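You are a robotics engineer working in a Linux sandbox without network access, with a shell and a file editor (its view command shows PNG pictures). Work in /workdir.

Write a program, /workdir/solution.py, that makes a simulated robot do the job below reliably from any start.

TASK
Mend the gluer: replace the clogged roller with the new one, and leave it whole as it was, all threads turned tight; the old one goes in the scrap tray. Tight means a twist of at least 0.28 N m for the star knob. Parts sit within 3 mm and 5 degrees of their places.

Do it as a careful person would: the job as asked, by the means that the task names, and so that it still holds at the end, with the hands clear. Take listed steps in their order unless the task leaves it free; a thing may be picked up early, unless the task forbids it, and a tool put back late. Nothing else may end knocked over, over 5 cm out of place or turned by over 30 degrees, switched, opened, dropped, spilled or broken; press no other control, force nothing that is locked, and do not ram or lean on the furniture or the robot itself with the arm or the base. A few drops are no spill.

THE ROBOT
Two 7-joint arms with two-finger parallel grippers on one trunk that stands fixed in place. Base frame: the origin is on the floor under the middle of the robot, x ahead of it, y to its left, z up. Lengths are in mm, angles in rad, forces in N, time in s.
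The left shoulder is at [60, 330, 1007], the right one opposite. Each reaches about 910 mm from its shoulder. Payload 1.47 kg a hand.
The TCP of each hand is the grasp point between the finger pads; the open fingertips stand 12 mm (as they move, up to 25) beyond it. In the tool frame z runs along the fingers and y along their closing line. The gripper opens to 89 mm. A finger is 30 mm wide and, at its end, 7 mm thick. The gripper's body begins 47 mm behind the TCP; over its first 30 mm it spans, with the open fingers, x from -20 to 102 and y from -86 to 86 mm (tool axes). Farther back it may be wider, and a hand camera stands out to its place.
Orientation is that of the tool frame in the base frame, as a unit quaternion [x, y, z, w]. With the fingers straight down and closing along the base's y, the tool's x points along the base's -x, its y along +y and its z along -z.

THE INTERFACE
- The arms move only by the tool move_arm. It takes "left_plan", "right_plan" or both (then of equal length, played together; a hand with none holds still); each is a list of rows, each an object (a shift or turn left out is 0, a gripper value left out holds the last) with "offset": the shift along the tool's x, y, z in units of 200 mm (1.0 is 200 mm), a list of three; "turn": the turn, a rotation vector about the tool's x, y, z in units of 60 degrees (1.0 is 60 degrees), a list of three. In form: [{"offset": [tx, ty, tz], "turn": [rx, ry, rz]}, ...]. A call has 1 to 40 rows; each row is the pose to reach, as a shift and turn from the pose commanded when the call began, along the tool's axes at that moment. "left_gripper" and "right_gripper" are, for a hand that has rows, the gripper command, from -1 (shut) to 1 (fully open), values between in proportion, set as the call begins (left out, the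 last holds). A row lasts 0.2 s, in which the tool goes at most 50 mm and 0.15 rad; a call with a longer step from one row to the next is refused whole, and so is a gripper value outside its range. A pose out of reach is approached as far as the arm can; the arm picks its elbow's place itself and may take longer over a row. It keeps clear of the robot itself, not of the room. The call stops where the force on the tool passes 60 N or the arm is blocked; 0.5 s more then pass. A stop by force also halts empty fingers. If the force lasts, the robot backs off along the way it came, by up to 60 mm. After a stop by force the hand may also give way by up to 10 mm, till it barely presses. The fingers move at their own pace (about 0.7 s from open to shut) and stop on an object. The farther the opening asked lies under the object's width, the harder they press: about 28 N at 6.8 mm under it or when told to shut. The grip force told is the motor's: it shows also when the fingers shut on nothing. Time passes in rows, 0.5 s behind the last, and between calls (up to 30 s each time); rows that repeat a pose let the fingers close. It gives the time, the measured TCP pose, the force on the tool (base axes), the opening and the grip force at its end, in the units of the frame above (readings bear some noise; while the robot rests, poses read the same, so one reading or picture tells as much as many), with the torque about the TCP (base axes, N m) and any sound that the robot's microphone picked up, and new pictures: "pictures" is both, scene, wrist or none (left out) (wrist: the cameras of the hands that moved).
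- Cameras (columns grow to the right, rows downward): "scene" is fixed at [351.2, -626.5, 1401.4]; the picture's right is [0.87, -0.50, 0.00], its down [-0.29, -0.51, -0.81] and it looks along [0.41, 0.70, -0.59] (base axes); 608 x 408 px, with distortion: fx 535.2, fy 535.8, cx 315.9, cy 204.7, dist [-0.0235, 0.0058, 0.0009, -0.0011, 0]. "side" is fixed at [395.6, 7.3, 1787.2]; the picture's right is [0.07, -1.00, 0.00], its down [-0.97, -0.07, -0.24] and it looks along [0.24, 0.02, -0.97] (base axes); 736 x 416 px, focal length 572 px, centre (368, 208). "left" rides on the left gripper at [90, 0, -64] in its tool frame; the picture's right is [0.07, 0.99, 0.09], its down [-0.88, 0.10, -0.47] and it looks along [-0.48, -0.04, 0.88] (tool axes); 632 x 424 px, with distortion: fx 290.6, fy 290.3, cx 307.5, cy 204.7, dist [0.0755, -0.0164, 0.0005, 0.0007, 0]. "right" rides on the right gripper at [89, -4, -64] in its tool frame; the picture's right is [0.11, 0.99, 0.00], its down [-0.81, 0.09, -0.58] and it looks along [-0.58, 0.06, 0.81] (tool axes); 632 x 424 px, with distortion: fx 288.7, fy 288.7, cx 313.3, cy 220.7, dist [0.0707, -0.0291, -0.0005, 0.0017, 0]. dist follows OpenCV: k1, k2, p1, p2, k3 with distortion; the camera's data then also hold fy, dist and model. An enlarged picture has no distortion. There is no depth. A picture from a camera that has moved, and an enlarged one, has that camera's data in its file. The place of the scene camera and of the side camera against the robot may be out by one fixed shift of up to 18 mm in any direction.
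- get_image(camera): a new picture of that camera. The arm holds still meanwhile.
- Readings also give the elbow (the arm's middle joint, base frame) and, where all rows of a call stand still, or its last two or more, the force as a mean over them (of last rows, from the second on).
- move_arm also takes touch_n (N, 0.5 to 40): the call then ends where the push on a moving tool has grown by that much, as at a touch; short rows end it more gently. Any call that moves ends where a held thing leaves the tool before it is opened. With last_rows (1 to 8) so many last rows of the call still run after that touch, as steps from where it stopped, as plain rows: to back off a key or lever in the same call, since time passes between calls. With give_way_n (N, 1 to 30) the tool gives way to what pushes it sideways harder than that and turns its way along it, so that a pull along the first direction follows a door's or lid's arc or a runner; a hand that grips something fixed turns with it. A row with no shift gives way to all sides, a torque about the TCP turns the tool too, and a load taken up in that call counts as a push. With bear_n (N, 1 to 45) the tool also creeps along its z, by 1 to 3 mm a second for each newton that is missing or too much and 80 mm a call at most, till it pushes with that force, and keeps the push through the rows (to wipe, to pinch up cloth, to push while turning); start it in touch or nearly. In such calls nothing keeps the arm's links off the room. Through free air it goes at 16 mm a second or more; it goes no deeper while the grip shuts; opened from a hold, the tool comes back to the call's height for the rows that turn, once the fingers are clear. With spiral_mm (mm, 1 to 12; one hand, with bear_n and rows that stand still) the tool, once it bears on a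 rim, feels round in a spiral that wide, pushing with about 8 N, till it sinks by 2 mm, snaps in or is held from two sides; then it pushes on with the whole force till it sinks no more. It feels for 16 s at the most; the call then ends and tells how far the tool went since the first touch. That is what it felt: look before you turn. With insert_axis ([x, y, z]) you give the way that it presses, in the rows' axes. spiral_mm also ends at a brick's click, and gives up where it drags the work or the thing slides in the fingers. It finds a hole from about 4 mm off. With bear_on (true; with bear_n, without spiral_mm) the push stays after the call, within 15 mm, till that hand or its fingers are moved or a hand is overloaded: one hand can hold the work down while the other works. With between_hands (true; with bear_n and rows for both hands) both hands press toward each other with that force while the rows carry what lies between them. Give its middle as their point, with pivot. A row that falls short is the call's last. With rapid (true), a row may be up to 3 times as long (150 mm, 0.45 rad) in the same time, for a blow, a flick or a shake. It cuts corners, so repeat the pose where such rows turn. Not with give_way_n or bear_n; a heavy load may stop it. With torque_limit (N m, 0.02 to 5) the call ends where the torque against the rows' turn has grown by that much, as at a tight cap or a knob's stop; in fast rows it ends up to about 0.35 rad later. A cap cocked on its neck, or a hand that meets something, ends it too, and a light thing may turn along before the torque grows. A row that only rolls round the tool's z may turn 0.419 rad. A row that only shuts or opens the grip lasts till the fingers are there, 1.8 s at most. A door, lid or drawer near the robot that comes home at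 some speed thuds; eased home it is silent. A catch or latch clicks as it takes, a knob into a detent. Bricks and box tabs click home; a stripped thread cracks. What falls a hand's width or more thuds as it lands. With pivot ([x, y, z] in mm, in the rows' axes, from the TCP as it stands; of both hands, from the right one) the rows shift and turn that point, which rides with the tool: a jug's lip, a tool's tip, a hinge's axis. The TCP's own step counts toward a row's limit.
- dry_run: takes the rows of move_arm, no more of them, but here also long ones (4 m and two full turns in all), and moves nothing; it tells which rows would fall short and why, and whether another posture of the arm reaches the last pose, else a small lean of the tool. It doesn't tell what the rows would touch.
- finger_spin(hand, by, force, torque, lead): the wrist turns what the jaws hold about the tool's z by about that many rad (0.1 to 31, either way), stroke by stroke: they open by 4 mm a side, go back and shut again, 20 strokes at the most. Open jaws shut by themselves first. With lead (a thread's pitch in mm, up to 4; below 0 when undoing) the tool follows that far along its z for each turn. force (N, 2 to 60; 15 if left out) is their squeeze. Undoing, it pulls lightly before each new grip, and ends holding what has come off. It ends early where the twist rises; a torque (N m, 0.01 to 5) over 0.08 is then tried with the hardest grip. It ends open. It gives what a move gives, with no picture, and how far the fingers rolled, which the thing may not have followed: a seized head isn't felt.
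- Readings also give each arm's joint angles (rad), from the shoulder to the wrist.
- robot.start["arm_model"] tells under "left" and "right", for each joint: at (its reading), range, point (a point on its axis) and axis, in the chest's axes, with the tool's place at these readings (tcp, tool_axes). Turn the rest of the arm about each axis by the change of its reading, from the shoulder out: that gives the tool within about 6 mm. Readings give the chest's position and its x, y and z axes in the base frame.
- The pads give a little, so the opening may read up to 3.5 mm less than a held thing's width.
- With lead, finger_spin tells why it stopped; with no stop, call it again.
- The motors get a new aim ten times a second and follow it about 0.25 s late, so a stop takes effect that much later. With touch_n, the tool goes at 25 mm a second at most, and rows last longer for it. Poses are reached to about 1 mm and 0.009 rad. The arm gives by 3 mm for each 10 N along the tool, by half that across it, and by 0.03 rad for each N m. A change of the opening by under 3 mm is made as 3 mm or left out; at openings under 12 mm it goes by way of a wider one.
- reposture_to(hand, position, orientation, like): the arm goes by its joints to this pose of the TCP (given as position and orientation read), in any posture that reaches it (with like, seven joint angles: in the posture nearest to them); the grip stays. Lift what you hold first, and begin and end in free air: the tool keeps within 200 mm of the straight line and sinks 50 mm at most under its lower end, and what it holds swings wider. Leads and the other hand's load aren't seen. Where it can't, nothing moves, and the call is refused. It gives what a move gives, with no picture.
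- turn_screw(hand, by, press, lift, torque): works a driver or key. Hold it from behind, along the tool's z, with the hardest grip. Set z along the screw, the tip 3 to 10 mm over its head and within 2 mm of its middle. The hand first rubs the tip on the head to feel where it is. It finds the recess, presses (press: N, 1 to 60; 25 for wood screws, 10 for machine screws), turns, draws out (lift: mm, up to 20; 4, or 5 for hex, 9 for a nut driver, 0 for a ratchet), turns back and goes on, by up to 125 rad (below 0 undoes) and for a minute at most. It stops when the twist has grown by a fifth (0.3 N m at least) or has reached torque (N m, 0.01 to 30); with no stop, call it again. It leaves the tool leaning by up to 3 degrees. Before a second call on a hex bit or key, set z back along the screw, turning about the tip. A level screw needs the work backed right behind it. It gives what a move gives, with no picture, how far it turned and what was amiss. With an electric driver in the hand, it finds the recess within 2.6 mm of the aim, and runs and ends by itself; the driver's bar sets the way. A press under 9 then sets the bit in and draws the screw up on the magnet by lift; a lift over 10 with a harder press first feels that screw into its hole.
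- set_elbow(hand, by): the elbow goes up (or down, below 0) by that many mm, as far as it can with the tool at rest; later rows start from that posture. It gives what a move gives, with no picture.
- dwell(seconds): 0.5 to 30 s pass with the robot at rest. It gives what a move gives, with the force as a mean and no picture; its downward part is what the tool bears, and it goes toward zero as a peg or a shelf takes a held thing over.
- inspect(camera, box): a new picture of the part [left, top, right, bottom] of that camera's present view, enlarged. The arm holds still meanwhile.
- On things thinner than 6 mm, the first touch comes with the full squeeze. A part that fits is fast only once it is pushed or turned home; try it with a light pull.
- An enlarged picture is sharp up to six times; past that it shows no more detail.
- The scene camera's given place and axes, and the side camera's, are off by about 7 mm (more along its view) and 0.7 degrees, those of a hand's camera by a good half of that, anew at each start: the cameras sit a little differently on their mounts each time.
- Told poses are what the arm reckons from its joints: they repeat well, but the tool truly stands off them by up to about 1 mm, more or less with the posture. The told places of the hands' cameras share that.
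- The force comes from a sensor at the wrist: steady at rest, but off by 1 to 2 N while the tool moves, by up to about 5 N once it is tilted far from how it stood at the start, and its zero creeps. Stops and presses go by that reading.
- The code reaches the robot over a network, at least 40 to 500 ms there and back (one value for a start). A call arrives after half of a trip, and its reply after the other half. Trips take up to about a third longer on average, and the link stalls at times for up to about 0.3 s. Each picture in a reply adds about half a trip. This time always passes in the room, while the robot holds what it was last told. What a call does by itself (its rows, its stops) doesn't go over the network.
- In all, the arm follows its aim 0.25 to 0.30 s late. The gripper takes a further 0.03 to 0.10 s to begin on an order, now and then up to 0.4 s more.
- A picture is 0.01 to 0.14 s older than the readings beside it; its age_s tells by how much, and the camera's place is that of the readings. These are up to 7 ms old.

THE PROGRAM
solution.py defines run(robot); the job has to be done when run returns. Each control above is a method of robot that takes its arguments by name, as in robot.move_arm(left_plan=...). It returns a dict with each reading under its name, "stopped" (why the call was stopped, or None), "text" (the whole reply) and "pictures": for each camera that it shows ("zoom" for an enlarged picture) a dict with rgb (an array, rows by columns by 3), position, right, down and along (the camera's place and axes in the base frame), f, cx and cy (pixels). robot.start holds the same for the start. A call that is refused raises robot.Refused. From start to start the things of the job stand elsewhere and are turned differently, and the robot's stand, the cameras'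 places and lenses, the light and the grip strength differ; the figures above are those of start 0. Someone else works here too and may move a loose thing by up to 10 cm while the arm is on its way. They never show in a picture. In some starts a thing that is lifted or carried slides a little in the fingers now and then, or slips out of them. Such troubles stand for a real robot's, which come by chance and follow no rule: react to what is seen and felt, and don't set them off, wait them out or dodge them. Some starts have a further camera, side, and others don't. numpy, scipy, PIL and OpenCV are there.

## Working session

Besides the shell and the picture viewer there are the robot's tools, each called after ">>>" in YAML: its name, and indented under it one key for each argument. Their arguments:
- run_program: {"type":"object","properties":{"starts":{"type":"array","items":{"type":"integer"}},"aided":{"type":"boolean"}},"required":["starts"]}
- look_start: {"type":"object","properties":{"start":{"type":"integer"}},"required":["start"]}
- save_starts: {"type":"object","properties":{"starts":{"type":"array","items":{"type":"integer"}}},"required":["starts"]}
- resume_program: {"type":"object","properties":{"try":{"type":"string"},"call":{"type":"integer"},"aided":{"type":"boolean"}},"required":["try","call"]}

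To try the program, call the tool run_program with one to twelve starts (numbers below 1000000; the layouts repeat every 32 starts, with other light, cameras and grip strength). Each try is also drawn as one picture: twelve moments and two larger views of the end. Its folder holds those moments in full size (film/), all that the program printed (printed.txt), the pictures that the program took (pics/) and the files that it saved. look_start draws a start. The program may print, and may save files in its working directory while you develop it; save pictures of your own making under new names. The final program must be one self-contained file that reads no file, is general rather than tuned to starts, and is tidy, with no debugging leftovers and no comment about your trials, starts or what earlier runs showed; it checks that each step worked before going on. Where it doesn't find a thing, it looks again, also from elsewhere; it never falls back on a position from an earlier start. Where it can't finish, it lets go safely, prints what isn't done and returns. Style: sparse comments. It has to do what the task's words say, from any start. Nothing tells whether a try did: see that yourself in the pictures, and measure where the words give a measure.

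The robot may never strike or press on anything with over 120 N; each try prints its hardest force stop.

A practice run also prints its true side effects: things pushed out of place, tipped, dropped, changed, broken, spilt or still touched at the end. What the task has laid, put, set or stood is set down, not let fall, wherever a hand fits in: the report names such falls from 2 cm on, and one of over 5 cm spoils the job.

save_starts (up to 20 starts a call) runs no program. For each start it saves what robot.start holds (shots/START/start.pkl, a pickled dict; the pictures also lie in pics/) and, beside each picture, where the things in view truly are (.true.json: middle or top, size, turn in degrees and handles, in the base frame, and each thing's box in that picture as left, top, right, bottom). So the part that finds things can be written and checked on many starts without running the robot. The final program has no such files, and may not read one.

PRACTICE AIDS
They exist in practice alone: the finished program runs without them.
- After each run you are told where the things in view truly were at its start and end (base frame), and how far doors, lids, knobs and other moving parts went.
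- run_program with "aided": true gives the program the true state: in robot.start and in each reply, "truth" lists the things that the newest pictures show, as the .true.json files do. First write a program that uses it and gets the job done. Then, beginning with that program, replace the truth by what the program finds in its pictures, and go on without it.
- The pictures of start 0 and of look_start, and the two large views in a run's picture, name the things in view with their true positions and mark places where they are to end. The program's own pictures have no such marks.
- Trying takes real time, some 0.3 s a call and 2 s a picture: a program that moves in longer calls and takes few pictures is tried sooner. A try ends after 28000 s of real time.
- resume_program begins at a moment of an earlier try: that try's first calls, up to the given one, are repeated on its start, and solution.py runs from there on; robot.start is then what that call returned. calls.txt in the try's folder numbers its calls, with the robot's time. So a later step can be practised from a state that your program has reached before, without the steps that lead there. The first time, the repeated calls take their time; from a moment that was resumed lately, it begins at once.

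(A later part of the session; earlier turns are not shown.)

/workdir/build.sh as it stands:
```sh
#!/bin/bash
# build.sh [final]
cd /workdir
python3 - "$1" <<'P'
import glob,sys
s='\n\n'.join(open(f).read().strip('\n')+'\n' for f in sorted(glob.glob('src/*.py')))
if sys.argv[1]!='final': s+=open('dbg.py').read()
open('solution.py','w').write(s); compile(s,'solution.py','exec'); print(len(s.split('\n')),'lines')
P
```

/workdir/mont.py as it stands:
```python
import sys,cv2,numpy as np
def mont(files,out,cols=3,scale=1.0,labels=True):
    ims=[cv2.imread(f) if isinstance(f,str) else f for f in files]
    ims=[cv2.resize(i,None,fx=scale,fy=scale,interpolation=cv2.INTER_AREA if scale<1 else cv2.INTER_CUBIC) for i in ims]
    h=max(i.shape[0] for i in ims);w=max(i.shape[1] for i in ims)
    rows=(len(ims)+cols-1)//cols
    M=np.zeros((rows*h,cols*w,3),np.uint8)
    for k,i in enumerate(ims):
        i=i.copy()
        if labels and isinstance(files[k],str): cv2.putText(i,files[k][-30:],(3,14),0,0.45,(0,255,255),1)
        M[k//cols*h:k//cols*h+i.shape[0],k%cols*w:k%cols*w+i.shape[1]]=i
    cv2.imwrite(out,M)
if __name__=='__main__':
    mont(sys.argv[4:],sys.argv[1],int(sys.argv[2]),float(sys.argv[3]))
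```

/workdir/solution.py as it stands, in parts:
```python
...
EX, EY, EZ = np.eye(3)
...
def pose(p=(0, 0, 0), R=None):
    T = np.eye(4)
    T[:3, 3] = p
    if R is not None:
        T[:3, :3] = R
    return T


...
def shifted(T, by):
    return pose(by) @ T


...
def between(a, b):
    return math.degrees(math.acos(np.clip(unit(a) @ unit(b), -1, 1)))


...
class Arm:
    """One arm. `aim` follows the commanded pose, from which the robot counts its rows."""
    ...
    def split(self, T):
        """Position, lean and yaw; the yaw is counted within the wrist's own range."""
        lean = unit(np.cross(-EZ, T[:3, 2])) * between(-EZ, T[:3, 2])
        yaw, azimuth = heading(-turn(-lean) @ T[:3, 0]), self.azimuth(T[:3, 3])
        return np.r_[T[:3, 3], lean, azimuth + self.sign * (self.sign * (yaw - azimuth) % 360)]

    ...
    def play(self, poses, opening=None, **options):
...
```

```bash
cd /workdir; ./build.sh final; X='turn_knob|follow|spot .* True|grasp|pick .* True' W=150 ./E 044_start1040 yoke_off knob_on | grep -i "yoke"; echo ------; X='turn_knob|follow|spot .* True|grasp|pick .* True' W=150 ./E 044_start1041 knob_off | head -50
```

```text
1686 lines
 ===== yoke_off after call 261
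270  place yoke [114, -386, -74]), (30.0))
271  INJECT drop yoke [14 -48 46]
283  search yoke yaw 179 tilt 10 ERR [-1.8 -1.8 2.] 179 (tilt 169) G [135 -76 -61] [0.76, 0.8] cpu 14.6
297  search yoke yaw -178 tilt 1.8 ERR [-1.6 -1.9 2.6] -179 (tilt 180) G [139 -88 -72] [0.79, 0.81]
297  drag yoke [0.79, 0.81]
311  search yoke yaw -176 tilt 1.5 ERR [-2.5 -1.5 3.2] -179 (tilt 180 age 10) G [141 -117 -71] [0.76, 0.8] cpu 15.6
311  drag yoke [0.76, 0.8] cpu 15.9
319  place yoke [131, -430, -74]), (31.984499))
321  insp yoke hold [19 42 32] yaw 164 tilt 1.6 ERR [-0.3 -0.1 -0.8] 179 (tilt 179) [1.0]
368 ===== yoke_on after call 368
377  INJECT drop yoke [110 -292 -16]
389  search yoke yaw -148 tilt 1.8 ERR [-1.2 -0.8 2.3] -179 (tilt 180) G [113 -284 -72] [0.77, 0.87] cpu 15.7
407  search yoke yaw -151 tilt 1.8 ERR [-1.4 -0.4 2.5] 179 (tilt 180) G [115 -290 -72] [0.82, 0.94]
426  search yoke yaw -152 tilt 1.9 ERR [0.5 -0.7 2.4] 178 (tilt 180 age 11) G [117 -290 -72] [0.78, 0.93] cpu 11.1
437  insp yoke hold [0.1 42 18] yaw -3.6 tilt 0.4 ERR [-0.4 -1.3 -0.] 179 (tilt 180) [1.0]
------
 ===== knob_off after call 55
  place yoke [1.6, -510, -74]), (30.0))
147  insp knob hold [-0.9 0. 16] yaw 22 tilt 0.6 ERR [0.6 0.7 0.1] -0.8 (tilt 0) [0.78]
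147  place knob [82, -223, -68]), (30.0))
166  search knob yaw -6.5 tilt 162 ERR [0.5 0.2 -0.1] -2.5 (tilt 162) G [96 -123 -62] [0.77]
172  place knob [-7.1, -240, -54]), (32.9535))
175  insp knob hold [17 0.2 25] yaw -41 tilt 84 ERR [0.9 -0.4 0.4] 16 (tilt 84) [0.84]
197  search knob yaw -19 tilt 55 ERR [-0. 0.2 -0.2] -16 (tilt 56) G [-17 -239 -65] [0.8]
204  place knob [-6.6, -255, -68]), (30.0))
206  insp knob hold [-5.4 -0.1 19] yaw -30 tilt 0.4 ERR [0.5 -0.1 0.3] -1.0 (tilt 1) [1.0]
229  search knob yaw 29 tilt 0.6 ERR [0.2 -0.1 -0.6] -1.7 (tilt 0) G [-6.9 -256 -68] [0.81]
237  place knob [-7.1, -240, -68]), (31.984499))
239  insp knob hold [0.7 -0.1 16] yaw 29 tilt 1.3 ERR [-0.4 0.5 -0.2] -1.3 (tilt 1) [0.79]
244 ===== yoke_off after call 244
252  place yoke [1.1, -495, -74]), (30.984499))
253  INJECT drop yoke [-0.2 -52 46]
265  search yoke yaw -13 tilt 11 ERR [0.6 0.1 -0.4] -0.4 (tilt 12) G [-2.7 -62 2.8] [0.83, 1.0]
273  place yoke [1.1, -495, -74]), (30.984499))
276  insp yoke hold [1. -42 22] yaw -1.2 tilt 0.4 ERR [0.3 0.5 0.4] -1.2 (tilt 1) [1.0]
281 ===== scrap_old_roller after call 281
291  INJECT drop old [-20 0.3 13]
303  search old yaw -1.3 tilt 0.2 ERR [0.5 -0.4 -0.4] 0.7 (tilt 15) G [-20 1.4 -16] [0.94, 0.81]
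313  insp old hold [-0.2 -0.1 12] yaw 22 tilt 1.7 ERR [0.7 -0.4 -0.5] 0.4 (tilt 14) [0.69]
327  search old yaw 22 tilt 0.5 ERR [0.4 -0.3 0.] 0.3 (tilt 15) G [68 276 -58] [0.91, 0.83]
327 ===== fit_new_roller after call 327
336  INJECT drop new [53 -222 11]
338 885 r carry<insert<put_back [39 -181 30] r144 l0 s588 w 0.0 f [0.6 0.1 0.2] tq 0.03 0.11 0.00 heard: thud, thud
348  search new yaw -53 tilt 0.4 ERR [-1. 0.5 0.3] -1.4 (tilt 12) G [27 -258 -60] [0.82, 0.81]
357  insp new hold [29 -0. 11] yaw -3.7 tilt 1.4 ERR [-0.7 -0.8 0.3] -1.7 (tilt 13) [0.86]
363 ===== yoke_on after call 363
375  insp yoke hold [1. -41 21] yaw -3.2 tilt 1.1 ERR [0.8 0.6 -0.6] -1.2 (tilt 1) [1.0]
383 ===== knob_on after call 383
387  spot knob False yaw 29 tilt 0.0 ERR [307 -361 739] -29 (tilt 0) [0.0]
556 Traceback (most recent call last):
556  File "solution.py", line 1781, in wrapper
556  try: return f(self)
556  ~^^^^^^
556  File "solution.py", line 1638, in knob_on
556  self.persist(KNOB, action)
556  ~~~~~~~~~~~~^^^^^^^^^^^^^^
556  File "solution.py", line 1398, in persist
556  return action()
556  File "solution.py", line 1635, in action
556  self.fetch(self.main, KNOB, self.stroke_ends(self.thread_end))
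556  ~~~~~~~~~~^^^^^^^^^^^^^^^^^^^^^^^^^^^^^^^^^^^^^^^^^^^^^^^^^^^^
556  File "solution.py", line 1326, in fetch
556  taker = next((taker for taker in (arm, self.other(arm), arm)
556  if self.pick(taker, part, goals if taker is arm else ())), None)
556  File "solution.py", line 1327, in <genexpr>
556  if self.pick(taker, part, goals if taker is arm else ())), None)
```

```bash
cd /workdir && ls runs/044_start1040/pics | grep png | sed -n '1,24p' | tr '\n' ' '; echo; ls runs/044_start1040/pics | grep png | tail -6; grep -n "calibrate" runs/044_start1040/log.txt | grep look | cut -c1-110
```

```text
000_left.png 000_right.png 000_scene.png 000_side.png 005_left.png 009_right.png 016_left.png 019_left.png 021_left.png 024_left.png 027_left.png 031_left.png 034_left.png 036_left.png 039_left.png 045_right.png 048_right.png 050_right.png 053_right.png 056_right.png 058_right.png 061_right.png 064_right.png 066_right.png 
560_right.png
564_right.png
567_right.png
570_right.png
684_right.png
686_right.png
13: 12   26.4 l look<calibrate<prepare               [-47.6  27.  116.6] r30 l25 s469 q 0.6 0.3 0.0 1.9 -0.0 0
15: 14   31.8 l look<calibrate<prepare               [ -3.9   2.3 109.6] r100 l2 s617 q 0.7 0.8 -0.1 1.0 0.1 1
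17: 16   36.8 l look<calibrate<prepare               [ 10.1  35.6 134.7] r167 l15 s615 q 0.6 0.7 -0.3 1.0 0.4 
19: 18   41.8 l look<calibrate<prepare               [ -3.2   1.5 119.9] r240 l2 s620 q 0.9 0.8 -0.5 1.0 0.4 1
21: 20   46.6 l look<calibrate<prepare               [-23.3 -23.2 115.4] r307 l16 s608 q 1.2 0.9 -0.9 1.1 0.4 
36: 33   84.3 r look<calibrate<prepare               [-47.7 -27.5 116.8] r30 l25 s418 q 0.5 0.1 0.0 2.1 -0.0 0
38: 35   89.4 r look<calibrate<prepare               [ -0.6   0.2 109.9] r100 l0 s578 q 0.6 0.6 -0.2 1.3 0.1 1
40: 37   94.4 r look<calibrate<prepare               [ 18.3 -30.5 135.2] r167 l15 s592 q 0.5 0.6 -0.3 1.2 0.4 
42: 39   99.3 r look<calibrate<prepare               [ -0.1  -0.4 119.7] r240 l0 s580 q 0.9 0.6 -0.6 1.3 0.4 1
44: 41  104.1 r look<calibrate<prepare               [-15.6  26.6 115.9] r308 l15 s585 q 1.1 0.8 -0.9 1.3 0.3 
```

```bash
cd /workdir && ls runs/044_start1040/pics | grep png | sed -n '55,100p' | tr '\n' ' '; P=runs/044_start1040/pics; python3 mont.py v/a.png 2 1 $P/048_right.png $P/684_right.png $P/053_right.png $P/686_right.png
```

```text
257_right.png 259_right.png 261_right.png 265_right.png 268_right.png 271_right.png 280_right.png 282_right.png 284_right.png 286_right.png 289_right.png 291_right.png 293_right.png 295_right.png 297_right.png 300_right.png 303_right.png 314_right.png 317_right.png 326_right.png 328_right.png 330_right.png 332_right.png 341_right.png 343_right.png 345_right.png 347_right.png 356_right.png 358_right.png 360_right.png 362_right.png 367_right.png 370_right.png 373_right.png 383_left.png 386_left.png 390_left.png 398_left.png 400_left.png 402_left.png 404_left.png 409_right.png 413_right.png 417_right.png 422_right.png 426_right.png 
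```

View /workdir/v/a.png

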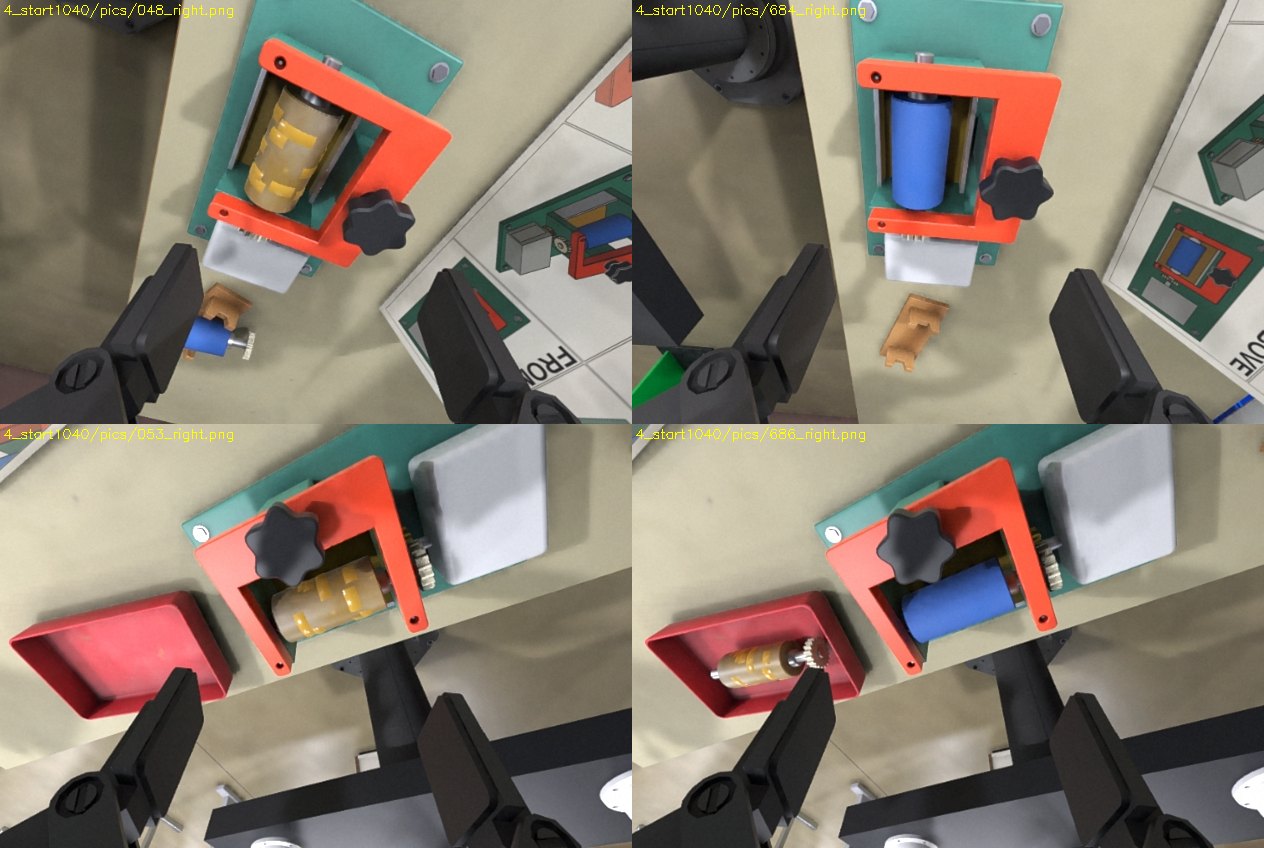

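```bash
cd /workdir && ./build.sh final && cp solution.py solution_045.py && rm -rf src_045 && cp -r src src_045; awk 'length>120' solution.py; grep -nE "\bopen\(|truth|pickle|imwrite|INJ|import " solution.py; grep -n "print(" solution.py; grep -nE "^\s*#" solution.py | cut -c1-140; tail -18 solution.py
```

```text
1686 lines
2:import copy
3:import math
5:import cv2
6:import numpy as np
7:from scipy.spatial.transform import Rotation
1016:def footprint(part, grasp):
1035:        spare = bench.clearance(points[:, None] + apply(tilt(EZ, yaw) @ lie, footprint(part, grasp)))
1387:            area = apply(place, footprint(part, self.grasp_of(arm)))
1400:                print(f"The {part.name} slipped out of the fingers.")
1560:        reserved = [] if place is None else [apply(place, footprint(YOKE, grasp))]
1639:        print(f"The knob is tight at {self.tighten():.2f} N m.")
1669:                    print(f"While withdrawing: {trouble}.")
1682:        print("The gluer is mended.")
1684:        print(f"Stopped: {trouble}. Not done: {', '.join(name for name, _ in steps)}.")
9:# Lengths are in mm and angles in degrees. Poses are 4 x 4 matrices.
101:# ---------------------------------------------------------------- shapes
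220:# ---------------------------------------------------------------- the gluer's parts
222:# The gluer's frame has its origin in the middle of the yoke, x toward the knob and y away from the motor.
326:# ---------------------------------------------------------------- pictures and model fitting
489:# ---------------------------------------------------------------- finding things
702:# ---------------------------------------------------------------- the arms
901:# ---------------------------------------------------------------- grasps
1062:# ---------------------------------------------------------------- the job
1075:    # ------------------------------------------------------------ looking
1256:    # ------------------------------------------------------------ taking and setting down
1428:    # ------------------------------------------------------------ the knob on its thread
1551:    # ------------------------------------------------------------ the steps
                except Exception as trouble:
                    print(f"While withdrawing: {trouble}.")


def run(robot):
    job = Job(robot)
    steps = [("find and measure the gluer", job.prepare), ("take the knob off", job.knob_off),
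             ("take the yoke off", job.yoke_off), ("scrap the clogged roller", job.scrap_old_roller),
             ("fit the new roller", job.fit_new_roller), ("put the yoke back", job.yoke_on),
             ("turn the knob tight", job.knob_on), ("check the gluer", job.check)]
    try:
        while steps:
            steps[0][1]()
            steps.pop(0)
        print("The gluer is mended.")
    except Exception as trouble:
        print(f"Stopped: {trouble}. Not done: {', '.join(name for name, _ in steps)}.")
    job.withdraw()
```

>>> run_program:
  starts: [20020,31029,42038,53047,64056,75065,86074,97083,108092,219101,330110,441119]
  aided: false

```text
start 20020: the program ran to its end; ended at 926 s after 368 calls; force stops 0; side effects: none; picture: runs/045_start20020/film.png
truly, at the start (base frame, mm): roller middle [657.0, -139.0, 775.0], turned 26.0 degrees; bearing yoke middle [604.0, 198.0, 829.0], turned -83.0 degrees; star knob middle [645.0, 203.0, 851.0], turned -83.0 degrees; clogged roller middle [583.0, 190.0, 813.0], turned -83.0 degrees; cem scrap top [543.0, 428.0, 751.0], turned -72.0 degrees; roller cradle middle [668.0, -108.0, 765.0], turned -65.0 degrees; scrap tray middle [543.0, 428.0, 765.0], turned -72.0 degrees
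truly, at the end (base frame, mm): roller middle [584.0, 192.0, 813.0], turned -83.0 degrees; bearing yoke middle [604.0, 198.0, 829.0], turned -84.0 degrees; star knob middle [645.0, 203.0, 851.0], turned 153.0 degrees; clogged roller middle [546.0, 423.0, 772.0], turned -71.0 degrees; cem scrap top [543.0, 428.0, 751.0], turned -72.0 degrees; scrap tray middle [543.0, 428.0, 765.0], turned -72.0 degrees; leaflet middle [864.0, 276.0, 880.0], turned -94.0 degrees
The knob is tight at 0.44 N m.
The gluer is mended.

start 31029: the program ran to its end; ended at 943 s after 348 calls; force stops 0; side effects: none; picture: runs/045_start31029/film.png
truly, at the start (base frame, mm): roller middle [731.0, -123.0, 776.0], turned 30.0 degrees; bearing yoke middle [625.0, 103.0, 830.0], turned -85.0 degrees; star knob middle [666.0, 107.0, 854.0], turned 73.0 degrees; clogged roller middle [604.0, 96.0, 814.0], turned -85.0 degrees; cem scrap top [625.0, 334.0, 752.0], turned -91.0 degrees; scrap tray middle [625.0, 334.0, 765.0], turned -91.0 degrees; roller cradle middle [743.0, -133.0, 766.0], turned -99.0 degrees
truly, at the end (base frame, mm): roller middle [604.0, 97.0, 814.0], turned -85.0 degrees; bearing yoke middle [625.0, 103.0, 830.0], turned -84.0 degrees; star knob middle [666.0, 107.0, 852.0], turned -101.0 degrees; clogged roller middle [624.0, 329.0, 773.0], turned -91.0 degrees; cem scrap top [625.0, 334.0, 752.0], turned -91.0 degrees; scrap tray middle [625.0, 334.0, 765.0], turned -91.0 degrees
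The knob is tight at 0.50 N m.
The gluer is mended.

start 42038: the program ran to its end; ended at 1200 s after 413 calls; force stops 0; side effects: none; picture: runs/045_start42038/film.png
truly, at the start (base frame, mm): roller middle [588.0, -465.0, 758.0], turned 23.0 degrees; bearing yoke middle [642.0, -83.0, 812.0], turned -95.0 degrees; star knob middle [684.0, -86.0, 834.0], turned -95.0 degrees; clogged roller middle [621.0, -86.0, 796.0], turned -95.0 degrees; cem scrap top [663.0, 174.0, 734.0], turned -76.0 degrees
truly, at the end (base frame, mm): roller middle [621.0, -86.0, 796.0], turned -95.0 degrees; bearing yoke middle [643.0, -82.0, 812.0], turned -95.0 degrees; star knob middle [684.0, -86.0, 834.0], turned 123.0 degrees; clogged roller middle [665.0, 169.0, 754.0], turned -76.0 degrees; cem scrap top [663.0, 174.0, 734.0], turned -76.0 degrees; roller cradle middle [592.0, -445.0, 748.0], turned -83.0 degrees; scrap tray middle [663.0, 174.0, 748.0], turned -76.0 degrees
The clogged roller slipped out of the fingers.
The knob is tight at 0.48 N m.
The gluer is mended.

start 53047: the program ran to its end; ended at 906 s after 362 calls; force stops 0; side effects: none; picture: runs/045_start53047/film.png
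truly, at the start (base frame, mm): roller middle [581.0, -261.0, 768.0], turned -84.0 degrees; bearing yoke middle [623.0, 41.0, 819.0], turned -87.0 degrees; star knob middle [665.0, 43.0, 841.0], turned -87.0 degrees; clogged roller middle [602.0, 35.0, 803.0], turned -87.0 degrees; cem scrap top [620.0, 268.0, 741.0], turned -63.0 degrees; roller cradle middle [583.0, -261.0, 755.0], turned -84.0 degrees
truly, at the end (base frame, mm): roller middle [602.0, 34.0, 802.0], turned -87.0 degrees; bearing yoke middle [624.0, 41.0, 819.0], turned -87.0 degrees; star knob middle [665.0, 43.0, 841.0], turned 133.0 degrees; clogged roller middle [620.0, 261.0, 762.0], turned -63.0 degrees; cem scrap top [620.0, 268.0, 741.0], turned -63.0 degrees; scrap tray middle [620.0, 268.0, 754.0], turned -63.0 degrees; roller cradle middle [583.0, -261.0, 755.0], turned -84.0 degrees
The knob is tight at 0.44 N m.
The gluer is mended.

start 64056: the program ran to its end; ended at 888 s after 368 calls; force stops 0; side effects: none; picture: runs/045_start64056/film.png
truly, at the start (base frame, mm): roller middle [629.0, -214.0, 762.0], turned -11.0 degrees; bearing yoke middle [631.0, 165.0, 816.0], turned -87.0 degrees; star knob middle [673.0, 167.0, 839.0], turned 85.0 degrees; clogged roller middle [610.0, 159.0, 800.0], turned -87.0 degrees; cem scrap top [659.0, 431.0, 738.0], turned -58.0 degrees; roller cradle middle [651.0, -197.0, 752.0], turned -81.0 degrees
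truly, at the end (base frame, mm): roller middle [611.0, 159.0, 800.0], turned -87.0 degrees; bearing yoke middle [632.0, 164.0, 816.0], turned -87.0 degrees; star knob middle [673.0, 167.0, 838.0], turned 25.0 degrees; clogged roller middle [662.0, 425.0, 759.0], turned -57.0 degrees; cem scrap top [659.0, 431.0, 738.0], turned -58.0 degrees; scrap tray middle [659.0, 431.0, 752.0], turned -58.0 degrees; roller cradle middle [651.0, -198.0, 752.0], turned -81.0 degrees
The knob is tight at 0.59 N m.
The gluer is mended.

start 75065: the program ran to its end; ended at 988 s after 363 calls; force stops 0; side effects: none; picture: runs/045_start75065/film.png
truly, at the start (base frame, mm): roller middle [794.0, -59.0, 759.0], turned 48.0 degrees; bearing yoke middle [645.0, 171.0, 813.0], turned -86.0 degrees; star knob middle [687.0, 174.0, 837.0], turned 145.0 degrees; clogged roller middle [625.0, 165.0, 797.0], turned -86.0 degrees; cem scrap top [728.0, 444.0, 735.0], turned -74.0 degrees; scrap tray middle [728.0, 444.0, 749.0], turned -74.0 degrees
truly, at the end (base frame, mm): roller middle [625.0, 166.0, 797.0], turned -86.0 degrees; bearing yoke middle [646.0, 171.0, 813.0], turned -86.0 degrees; star knob middle [687.0, 174.0, 835.0], turned 89.0 degrees; clogged roller middle [730.0, 441.0, 756.0], turned -74.0 degrees; cem scrap top [728.0, 444.0, 735.0], turned -74.0 degrees; scrap tray middle [728.0, 444.0, 749.0], turned -74.0 degrees
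The new roller slipped out of the fingers.
The knob is tight at 0.50 N m.
The gluer is mended.

start 86074: the program ran to its end; ended at 694 s after 259 calls; force stops 0; side effects: none; picture: runs/045_start86074/film.png
truly, at the start (base frame, mm): roller middle [757.0, -237.0, 772.0], turned 118.0 degrees; bearing yoke middle [661.0, -7.0, 826.0], turned -96.0 degrees; star knob middle [702.0, -12.0, 848.0], turned -96.0 degrees; clogged roller middle [639.0, -10.0, 810.0], turned -96.0 degrees; cem scrap top [682.0, 280.0, 748.0], turned -100.0 degrees
truly, at the end (base frame, mm): roller middle [757.0, -237.0, 772.0], turned 118.0 degrees; bearing yoke middle [606.0, -394.0, 752.0], turned -134.0 degrees; star knob middle [607.0, -244.0, 758.0], turned -105.0 degrees; clogged roller middle [699.0, 508.0, 765.0], turned 14.0 degrees; cem scrap top [682.0, 281.0, 748.0], turned -100.0 degrees; scrap tray middle [682.0, 281.0, 761.0], turned -100.0 degrees; roller cradle middle [744.0, -257.0, 762.0], turned -130.0 degrees
Stopped: the scrap tray is not in sight. Not done: scrap the clogged roller, fit the new roller, put the yoke back, turn the knob tight, check the gluer.

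start 97083: the program ran to its end; ended at 997 s after 366 calls; force stops 0; side effects: none; picture: runs/045_start97083/film.png
truly, at the start (base frame, mm): roller middle [597.0, -79.0, 776.0], turned 13.0 degrees; bearing yoke middle [603.0, 185.0, 830.0], turned -85.0 degrees; star knob middle [645.0, 188.0, 853.0], turned -117.0 degrees; clogged roller middle [582.0, 178.0, 814.0], turned -85.0 degrees; cem scrap top [686.0, 448.0, 752.0], turned -81.0 degrees; roller cradle middle [613.0, -83.0, 766.0], turned -67.0 degrees
truly, at the end (base frame, mm): roller middle [583.0, 177.0, 814.0], turned -85.0 degrees; bearing yoke middle [603.0, 185.0, 830.0], turned -85.0 degrees; star knob middle [645.0, 188.0, 852.0], turned -162.0 degrees; clogged roller middle [688.0, 443.0, 773.0], turned -81.0 degrees; cem scrap top [686.0, 448.0, 752.0], turned -81.0 degrees; scrap tray middle [686.0, 448.0, 766.0], turned -81.0 degrees
The knob is tight at 0.50 N m.
The gluer is mended.

start 108092: the program ran to its end; ended at 1014 s after 396 calls; force stops 0; side effects: none; picture: runs/045_start108092/film.png
truly, at the start (base frame, mm): roller middle [542.0, -363.0, 781.0], turned -86.0 degrees; bearing yoke middle [634.0, -104.0, 831.0], turned -96.0 degrees; star knob middle [676.0, -108.0, 853.0], turned -96.0 degrees; clogged roller middle [613.0, -107.0, 815.0], turned -96.0 degrees; cem scrap top [636.0, 184.0, 753.0], turned -103.0 degrees; scrap tray middle [636.0, 184.0, 766.0], turned -103.0 degrees
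truly, at the end (base frame, mm): roller middle [613.0, -108.0, 815.0], turned -96.0 degrees; bearing yoke middle [634.0, -104.0, 831.0], turned -95.0 degrees; star knob middle [676.0, -108.0, 853.0], turned 55.0 degrees; clogged roller middle [636.0, 179.0, 774.0], turned -103.0 degrees; cem scrap top [636.0, 184.0, 753.0], turned -103.0 degrees; roller cradle middle [543.0, -363.0, 767.0], turned -86.0 degrees; scrap tray middle [636.0, 184.0, 766.0], turned -103.0 degrees
The new roller slipped out of the fingers.
The knob is tight at 0.52 N m.
The gluer is mended.

start 219101: the program ran to its end; ended at 852 s after 350 calls; force stops 0; side effects: none; picture: runs/045_start219101/film.png
truly, at the start (base frame, mm): roller middle [757.0, -62.0, 758.0], turned -161.0 degrees; bearing yoke middle [635.0, 186.0, 812.0], turned -83.0 degrees; star knob middle [676.0, 191.0, 835.0], turned 107.0 degrees; clogged roller middle [614.0, 179.0, 796.0], turned -83.0 degrees; cem scrap top [574.0, 460.0, 734.0], turned -76.0 degrees; scrap tray middle [574.0, 460.0, 748.0], turned -76.0 degrees
truly, at the end (base frame, mm): roller middle [615.0, 179.0, 796.0], turned -83.0 degrees; bearing yoke middle [635.0, 186.0, 812.0], turned -83.0 degrees; star knob middle [676.0, 191.0, 834.0], turned -154.0 degrees; clogged roller middle [575.0, 453.0, 755.0], turned -76.0 degrees; cem scrap top [574.0, 460.0, 734.0], turned -76.0 degrees; scrap tray middle [574.0, 460.0, 748.0], turned -76.0 degrees
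The knob is tight at 0.51 N m.
The gluer is mended.

start 330110: the program ran to its end; ended at 926 s after 355 calls; force stops 0; side effects: none; picture: runs/045_start330110/film.png
truly, at the start (base frame, mm): roller middle [724.0, -230.0, 780.0], turned -141.0 degrees; bearing yoke middle [648.0, 21.0, 830.0], turned -89.0 degrees; star knob middle [690.0, 22.0, 853.0], turned 163.0 degrees; clogged roller middle [627.0, 15.0, 814.0], turned -89.0 degrees; cem scrap top [649.0, 282.0, 752.0], turned -89.0 degrees; roller cradle middle [725.0, -231.0, 766.0], turned -141.0 degrees
truly, at the end (base frame, mm): roller middle [627.0, 16.0, 814.0], turned -89.0 degrees; bearing yoke middle [648.0, 21.0, 830.0], turned -89.0 degrees; star knob middle [690.0, 22.0, 852.0], turned 13.0 degrees; clogged roller middle [648.0, 277.0, 773.0], turned -89.0 degrees; cem scrap top [649.0, 282.0, 752.0], turned -89.0 degrees; scrap tray middle [649.0, 282.0, 766.0], turned -89.0 degrees; roller cradle middle [725.0, -231.0, 766.0], turned -141.0 degrees
The knob is tight at 0.46 N m.
The gluer is mended.

start 441119: the program ran to its end; ended at 945 s after 373 calls; force stops 0; side effects: none; picture: runs/045_start441119/film.png
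truly, at the start (base frame, mm): roller middle [570.0, -314.0, 773.0], turned -137.0 degrees; bearing yoke middle [621.0, -70.0, 823.0], turned -94.0 degrees; star knob middle [663.0, -73.0, 846.0], turned 123.0 degrees; clogged roller middle [599.0, -74.0, 807.0], turned -94.0 degrees; cem scrap top [596.0, 201.0, 745.0], turned -93.0 degrees; roller cradle middle [571.0, -315.0, 759.0], turned -137.0 degrees; scrap tray middle [596.0, 201.0, 759.0], turned -93.0 degrees; leaflet middle [819.0, -129.0, 874.0], turned -91.0 degrees
truly, at the end (base frame, mm): roller middle [599.0, -73.0, 807.0], turned -93.0 degrees; bearing yoke middle [621.0, -69.0, 823.0], turned -94.0 degrees; star knob middle [663.0, -73.0, 845.0], turned -176.0 degrees; clogged roller middle [597.0, 195.0, 766.0], turned -93.0 degrees; cem scrap top [596.0, 201.0, 745.0], turned -93.0 degrees; roller cradle middle [571.0, -314.0, 759.0], turned -137.0 degrees; scrap tray middle [596.0, 201.0, 759.0], turned -93.0 degrees; sealed gear oil tin middle [970.0, -642.0, 806.0], turned -41.0 degrees
The yoke slipped out of the fingers.
The knob is tight at 0.51 N m.
The gluer is mended.
```

```bash
cd /workdir; P=runs/045_start86074/pics; ls $P | grep png | tr '\n' ' '; python3 mont.py v/a.png 4 0.6 $(ls $P/*_left.png | sed -n '8,9p;12,25p')
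```

```text
000_left.png 000_right.png 000_scene.png 000_side.png 004_left.png 010_left.png 013_left.png 015_left.png 018_left.png 021_left.png 023_left.png 026_left.png 029_left.png 031_left.png 037_right.png 040_right.png 043_right.png 045_right.png 048_right.png 051_right.png 053_right.png 056_right.png 059_right.png 062_right.png 065_right.png 068_right.png 179_right.png 182_right.png 191_right.png 195_right.png 199_right.png 210_left.png 213_left.png 216_left.png 221_left.png 224_left.png 226_left.png 229_left.png 231_left.png 233_left.png 236_left.png 239_left.png 241_left.png 244_left.png 248_left.png 251_left.png 256_left.png 258_left.png 260_left.png 263_left.png 266_left.png 269_left.png 273_left.png 276_left.png 279_left.png 282_left.png 285_left.png 288_left.png 292_left.png 295_left.png 
```

View /workdir/v/a.png

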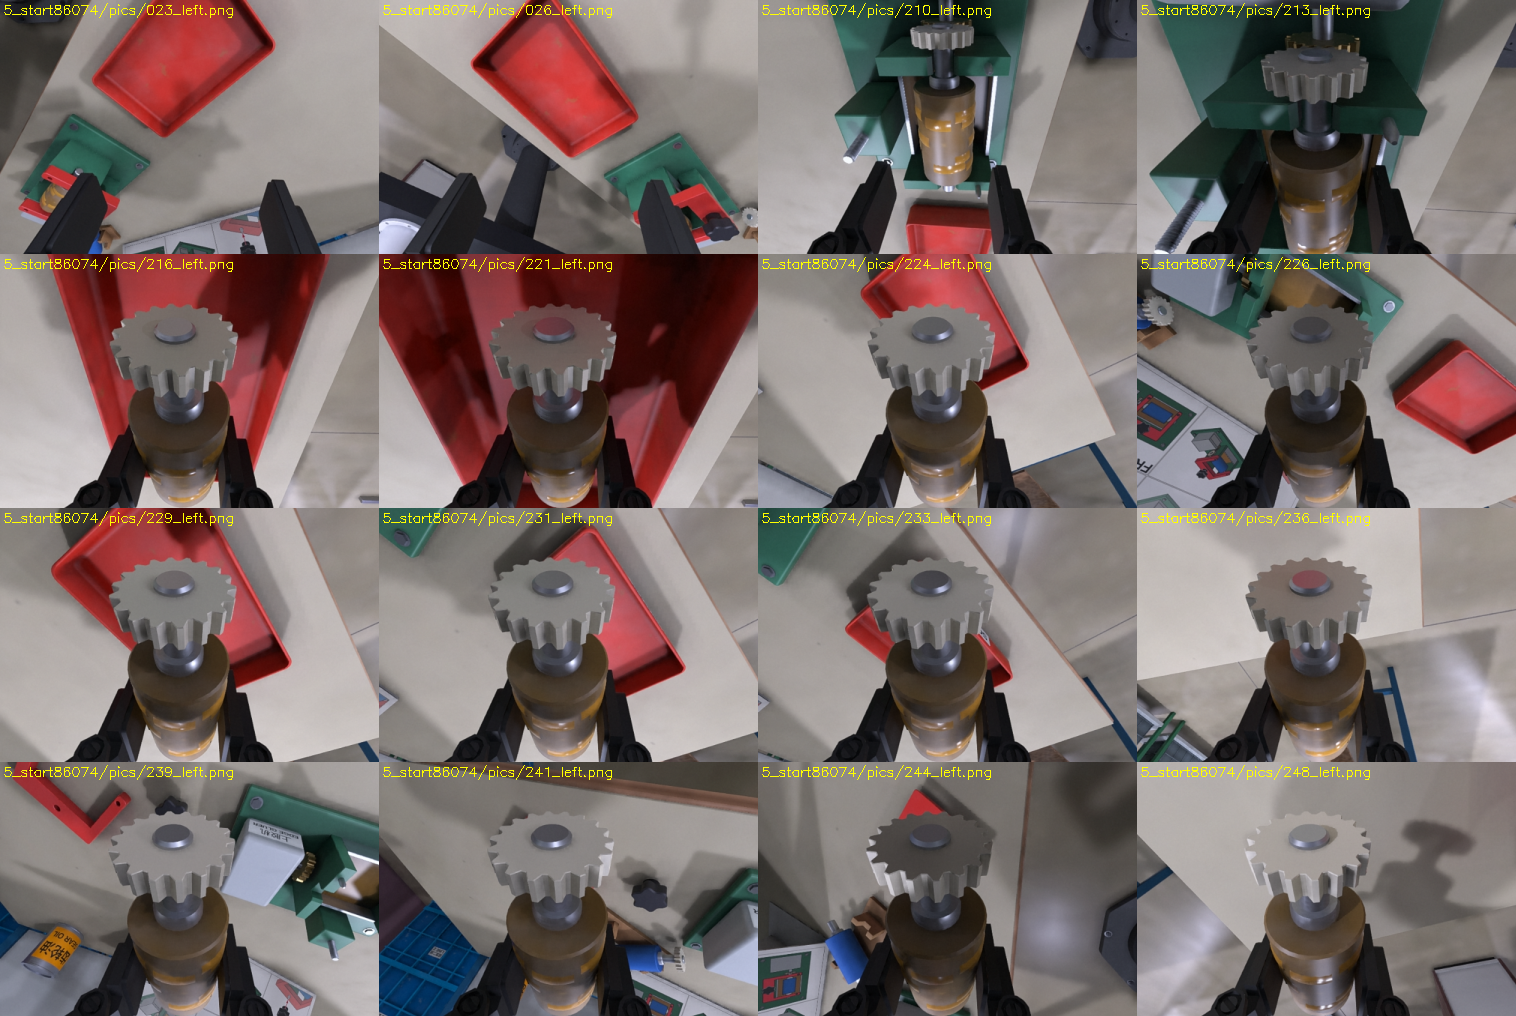

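```bash
cd /workdir && sed -n '184,204p' runs/045_start86074/calls.txt | tr '\n' ';'; echo; for n in 210 213 216 221 224; do python3 -c "
import json; d=json.load(open('runs/045_start86074/pics/${n}_left.json')); print($n,{k:d[k] for k in d if k in ('position','time','age_s')})"; done; grep -h "lower<set_down<lay_in_tray" runs/041_*/log.txt runs/043_*/log.txt | sed -E 's/ q [-0-9. ]+ w/ w/; s/  +/ /g; s/tq.*stopped/STOP/' | cut -c1-130 | head -50
```

```text
184 496.4 s move_arm;185 503.8 s move_arm;186 504.8 s move_arm;187 512.5 s move_arm;188 513.5 s move_arm;189 522.9 s move_arm;190 523.9 s move_arm;191 531.8 s move_arm;192 532.8 s move_arm;193 548.8 s move_arm;194 549.8 s move_arm;195 557.6 s move_arm;196 562.0 s move_arm;197 563.0 s move_arm;198 570.7 s move_arm;199 571.7 s move_arm;200 578.5 s move_arm;201 579.5 s move_arm;202 586.6 s move_arm;203 592.2 s move_arm;204 594.1 s move_arm;
210 {'position': [622.0, -95.1, 943.0], 'age_s': 0.043}
213 {'position': [625.9, -97.7, 885.3], 'age_s': 0.047}
216 {'position': [660.6, 189.2, 892.2], 'age_s': 0.035}
221 {'position': [662.1, 189.3, 852.5], 'age_s': 0.044}
224 {'position': [612.5, 217.1, 1028.5], 'age_s': 0.053}
177 497.3 l lower<set_down<lay_in_tray [ -1.5 241.6 -37.9] r268 l0 s506 w 42.0 f [ 0. 0.2 -3.4] tq -0.05 0.00 -0.02
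178 500.1 l lower<set_down<lay_in_tray [ -1.5 241.7 -43.5] r268 l0 s505 w 42.0 f [ 0.5 0.2 -2.6] STOP in row 9 (left): touch was a
184 487.0 l lower<set_down<lay_in_tray [-31.5 235.4 -38.8] r97 l2 s417 w 42.0 f [ 0.2 -0.2 -4.2] tq 0.05 0.01 -0.01
185 489.2 l lower<set_down<lay_in_tray [-31.5 235.7 -44. ] r97 l2 s416 w 42.0 f [ 0.4 -0.3 -3. ] STOP in row 7 (left): touch was a
186 491.7 l lower<set_down<lay_in_tray [ 22.5 228. -38.1] r269 l1 s491 w 41.7 f [ 0.7 -0.7 -3.7] tq 0.12 0.10 0.00
187 494.0 l lower<set_down<lay_in_tray [ 22.6 228. -42.7] r269 l1 s491 w 41.7 f [ 1.1 -0.2 -2.6] STOP in row 8 (left): touch was a
183 474.7 l lower<set_down<lay_in_tray [ 5.1 256.8 -37.6] r120 l0 s548 w 42.5 f [-0.2 0. -1.5] tq 0.01 -0.03 -0.01
184 477.6 l lower<set_down<lay_in_tray [ 5. 256.7 -45.1] r120 l0 s548 w 42.5 f [-0.1 0. -1.5] STOP in row 11 (left): touch was ask
180 460.7 l lower<set_down<lay_in_tray [ 11.3 225.5 -38.1] r304 l0 s489 w 42.2 f [ 0. 0.5 -3.4] tq -0.07 0.03 -0.01
181 463.1 l lower<set_down<lay_in_tray [ 11.2 225.3 -43.4] r304 l0 s489 w 42.2 f [ 0.3 0.1 -2.4] STOP in row 8 (left): touch was a
173 469.6 l lower<set_down<lay_in_tray [ 44. 263.4 -38. ] r113 l0 s530 w 41.4 f [-0.3 -0.3 -6.1] tq 0.10 -0.03 0.01
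174 472.8 l lower<set_down<lay_in_tray [ 44.6 263.3 -45.1] r113 l0 s531 w 41.4 f [-0.1 0.1 -4.9] STOP in row 12 (left): touch was 
159 382.6 l lower<set_down<lay_in_tray [104.7 266.9 -36.4] r97 l0 s602 w 42.0 f [ 0.1 0.5 -3.6] tq -0.06 0.01 0.01
160 385.7 l lower<set_down<lay_in_tray [105.3 266.6 -44.4] r97 l0 s601 w 42.0 f [ 0.7 0.3 -1.9] STOP in row 12 (left): touch was a
185 463.6 l lower<set_down<lay_in_tray [ -9. 288.8 -39.8] r85 l1 s548 w 42.2 f [-0.2 -0.1 -1.9] tq 0.04 -0.03 0.00
186 466.0 l lower<set_down<lay_in_tray [ -8.5 289. -44.6] r85 l1 s548 w 41.4 f [-0.3 -0.1 -1.9] STOP in row 9 (left): touch was as
167 413.9 l lower<set_down<lay_in_tray [106.9 253.3 -37.1] r269 l0 s562 w 41.7 f [ 0. -0.2 -1.6] tq 0.04 -0.01 0.00
168 416.3 l lower<set_down<lay_in_tray [107.4 253.2 -42. ] r269 l0 s561 w 41.7 f [ 0.4 -0.5 -0.1] STOP in row 9 (left): touch was 
181 477.9 l lower<set_down<lay_in_tray [-25.2 287.6 -38.6] r91 l2 s518 w 42.1 f [ 0.1 0. -1.6] tq 0.00 -0.01 0.02
182 480.7 l lower<set_down<lay_in_tray [-24.7 287.8 -45.8] r91 l2 s519 w 42.1 f [ 0.2 -0.2 -1.4] STOP in row 11 (left): touch was 
175 488.3 l lower<set_down<lay_in_tray [-23.2 282.3 -35.9] r270 l1 s455 w 42.1 f [ 0. -0.3 -2.5] tq 0.08 -0.01 0.00
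176 490.9 l lower<set_down<lay_in_tray [-23.4 281.6 -41.4] r270 l1 s454 w 42.1 f [ 0. -0.4 -2. ] STOP in row 9 (left): touch was a
171 421.4 l lower<set_down<lay_in_tray [ 4.6 260.8 -37.5] r275 l0 s515 w 41.6 f [-0.2 0. -2.2] tq 0.03 -0.03 0.01
172 423.7 l lower<set_down<lay_in_tray [ 5.5 260.9 -42.4] r275 l0 s516 w 41.6 f [-0.7 0.1 -0.5] STOP in row 9 (left): touch was as
179 485.1 l lower<set_down<lay_in_tray [-39.7 269.1 -38.3] r101 l0 s475 w 42.1 f [ 0. -0.3 -1.3] tq 0.05 -0.01 0.01
180 488.2 l lower<set_down<lay_in_tray [-39.1 268.2 -45.1] r101 l0 s475 w 42.1 f [ 0.1 -0.1 -1.3] STOP in row 12 (left): touch was
167 418.6 l lower<set_down<lay_in_tray [ 8.3 259. -38.3] r256 l0 s524 w 42.2 f [-0.1 0.1 -0.7] tq -0.01 -0.02 0.00
168 420.9 l lower<set_down<lay_in_tray [ 8.3 258.9 -42.6] r256 l0 s523 w 42.2 f [-0.6 0.1 0.7] STOP in row 9 (left): touch was ask
180 477.4 l lower<set_down<lay_in_tray [ 66.9 299. -37.6] r256 l1 s563 w 42.1 f [-0.6 -0.1 -2.1] tq 0.03 -0.10 0.02
181 479.8 l lower<set_down<lay_in_tray [ 67.2 299.7 -43. ] r256 l1 s564 w 42.1 f [-0.9 -0.3 -0.4] STOP in row 8 (left): touch was 
182 507.9 l lower<set_down<lay_in_tray [ 20.5 301.9 -39.1] r83 l0 s527 w 42.4 f [ 0. 0.1 -3.3] tq 0.00 0.02 0.02
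183 510.6 l lower<set_down<lay_in_tray [ 21.3 302. -45.3] r83 l0 s527 w 42.4 f [ 0.1 0. -3.1] STOP in row 9 (left): touch was aske
175 462.7 l lower<set_down<lay_in_tray [ 1.7 267. -38.3] r65 l0 s502 w 42.0 f [ 1.1 0.5 -3.5] tq -0.06 0.16 -0.02
176 465.6 l lower<set_down<lay_in_tray [ 2.9 267.2 -45.2] r65 l0 s502 w 42.0 f [ 1.3 0.6 -2.7] STOP in row 11 (left): touch was as
181 478.5 l lower<set_down<lay_in_tray [ 13.9 309.2 -37. ] r253 l2 s483 w 42.0 f [ 0. 0.1 -2.1] tq 0.00 0.02 -0.01
182 480.8 l lower<set_down<lay_in_tray [ 13.8 309.4 -42.5] r253 l2 s483 w 42.0 f [-0.1 0.2 -2.2] STOP in row 8 (left): touch was a
178 488.5 l lower<set_down<lay_in_tray [108.2 213.2 -37.9] r301 l1 s604 w 42.0 f [-0.1 0.1 -2.5] tq -0.03 -0.01 -0.01
179 491.1 l lower<set_down<lay_in_tray [108.3 212.7 -43.4] r301 l1 s604 w 42.0 f [-0.3 0.2 -2.2] STOP in row 9 (left): touch was a
161 381.3 l lower<set_down<lay_in_tray [ 29.5 228. -37.6] r286 l1 s531 w 41.9 f [ 0.3 -0.1 -5.7] tq 0.03 0.06 -0.01
162 383.8 l lower<set_down<lay_in_tray [ 29.7 228.5 -44. ] r286 l1 s531 w 41.6 f [ 0.6 -0.2 -5. ] STOP in row 10 (left): touch was
170 409.2 l lower<set_down<lay_in_tray [ 15.9 291.4 -39.3] r89 l1 s536 w 41.6 f [ 0.3 0.6 -5.3] tq -0.08 0.02 -0.02
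171 411.5 l lower<set_down<lay_in_tray [ 16. 290.5 -44.3] r89 l1 s535 w 41.6 f [ 0.6 0.3 -4.9] STOP in row 8 (left): touch was ask
170 442.5 l lower<set_down<lay_in_tray [ 79.9 216.3 -37.7] r256 l1 s536 w 42.5 f [ 1. -0.3 -1.6] tq 0.05 0.15 0.01
171 444.7 l lower<set_down<lay_in_tray [ 80. 216.1 -42.4] r256 l1 s537 w 41.9 f [ 0. -0.4 -1.7] STOP in row 8 (left): touch was as
172 500.6 l lower<set_down<lay_in_tray [-22.5 249.9 -37.7] r259 l1 s467 w 42.4 f [ 0.7 -0.1 -2.7] tq 0.04 0.08 -0.01
173 503.4 l lower<set_down<lay_in_tray [-22.2 249.4 -43.9] r259 l1 s467 w 42.4 f [ 0.3 0.1 -2. ] STOP in row 9 (left): touch was a
180 479.4 l lower<set_down<lay_in_tray [ 45.1 263. -38.5] r113 l0 s530 w 41.4 f [-0.5 0.3 -1.6] tq -0.04 -0.07 0.00
181 482.2 l lower<set_down<lay_in_tray [ 45.5 263.5 -45. ] r113 l0 s531 w 41.4 f [-0.1 0.1 -0.3] STOP in row 11 (left): touch was 
```

```bash
cd /workdir && sed -n '168,186p' runs/045_start86074/calls.txt | tr '\n' ';'; cat > ex45.py <<'EOF'

def run(robot):
    arm=Arm(robot,'left')
    print(robot.start['stopped'],arm.pose[:3,3].round(1),arm.force,arm.torque,arm.width,round(between(arm.pose[:3,2],-EZ),1),robot.start['left_joint angles'])
    for k in range(7):
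        r=arm.play([shifted(arm.aim,-1.5*EZ)]*3); print(arm.pose[2,3].round(1),arm.force,arm.torque,[l for l in r['text'].split('\n') if 'reach' in l])
        if arm.force[2]>8: break
EOF
./build.sh final; cat ex45.py >> solution.py
```

```text
168 459.0 s move_arm;169 462.8 s move_arm;170 464.3 s move_arm;171 465.3 s move_arm;172 468.9 s move_arm;173 473.6 s move_arm;174 474.6 s move_arm;175 476.5 s move_arm;176 481.9 s move_arm;177 482.9 s move_arm;178 484.2 s move_arm;179 486.9 s move_arm;180 488.3 s move_arm;181 489.3 s move_arm;182 491.2 s move_arm;183 495.4 s move_arm;184 496.4 s move_arm;185 503.8 s move_arm;186 504.8 s move_arm;1686 lines
```

>>> resume_program:
  try: "045_start86074"
  call: 179
  aided: true

```text
start 86074: the program ran to its end; ended at 495 s after 6 calls; force stops 0; side effects: cem worn is still touched; picture: runs/046_start86074/film.png
truly, at the start (base frame, mm): roller middle [757.0, -237.0, 772.0], turned 118.0 degrees; bearing yoke middle [661.0, -7.0, 826.0], turned -96.0 degrees; star knob middle [702.0, -12.0, 848.0], turned -96.0 degrees; clogged roller middle [639.0, -10.0, 810.0], turned -96.0 degrees; cem scrap top [682.0, 280.0, 748.0], turned -100.0 degrees
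truly, at the end (base frame, mm): roller middle [757.0, -237.0, 772.0], turned 118.0 degrees; bearing yoke middle [606.0, -394.0, 752.0], turned -134.0 degrees; star knob middle [607.0, -244.0, 758.0], turned -105.0 degrees; clogged roller middle [681.0, 275.0, 775.0], turned -99.0 degrees; cem scrap top [682.0, 281.0, 748.0], turned -100.0 degrees; scrap tray middle [682.0, 281.0, 761.0], turned -100.0 degrees; roller cradle middle [744.0, -257.0, 762.0], turned -130.0 degrees
None [681.3 280.7 787.9] [ 0.  -0.3 -2.9] [ 0.05  0.09 -0.01] 41.6 0.3 [0.18, 0.731, -0.127, 1.527, 0.108, 0.895, -1.714]
787.8 [-0.39  0.06 -0.53] [0.14 0.03 0.02] []
787.2 [-0.16 -0.69  2.45] [ 0.2  -0.06 -0.03] []
787.0 [-0.11 -0.64  4.21] [ 0.25 -0.02  0.01] []
786.5 [-1.51 -0.95  6.39] [0.34 0.   0.05] []
786.3 [-1.35 -0.87  7.94] [ 0.39 -0.05  0.04] []
786.2 [-2.23 -1.59  9.46] [ 0.43 -0.02  0.06] []
```

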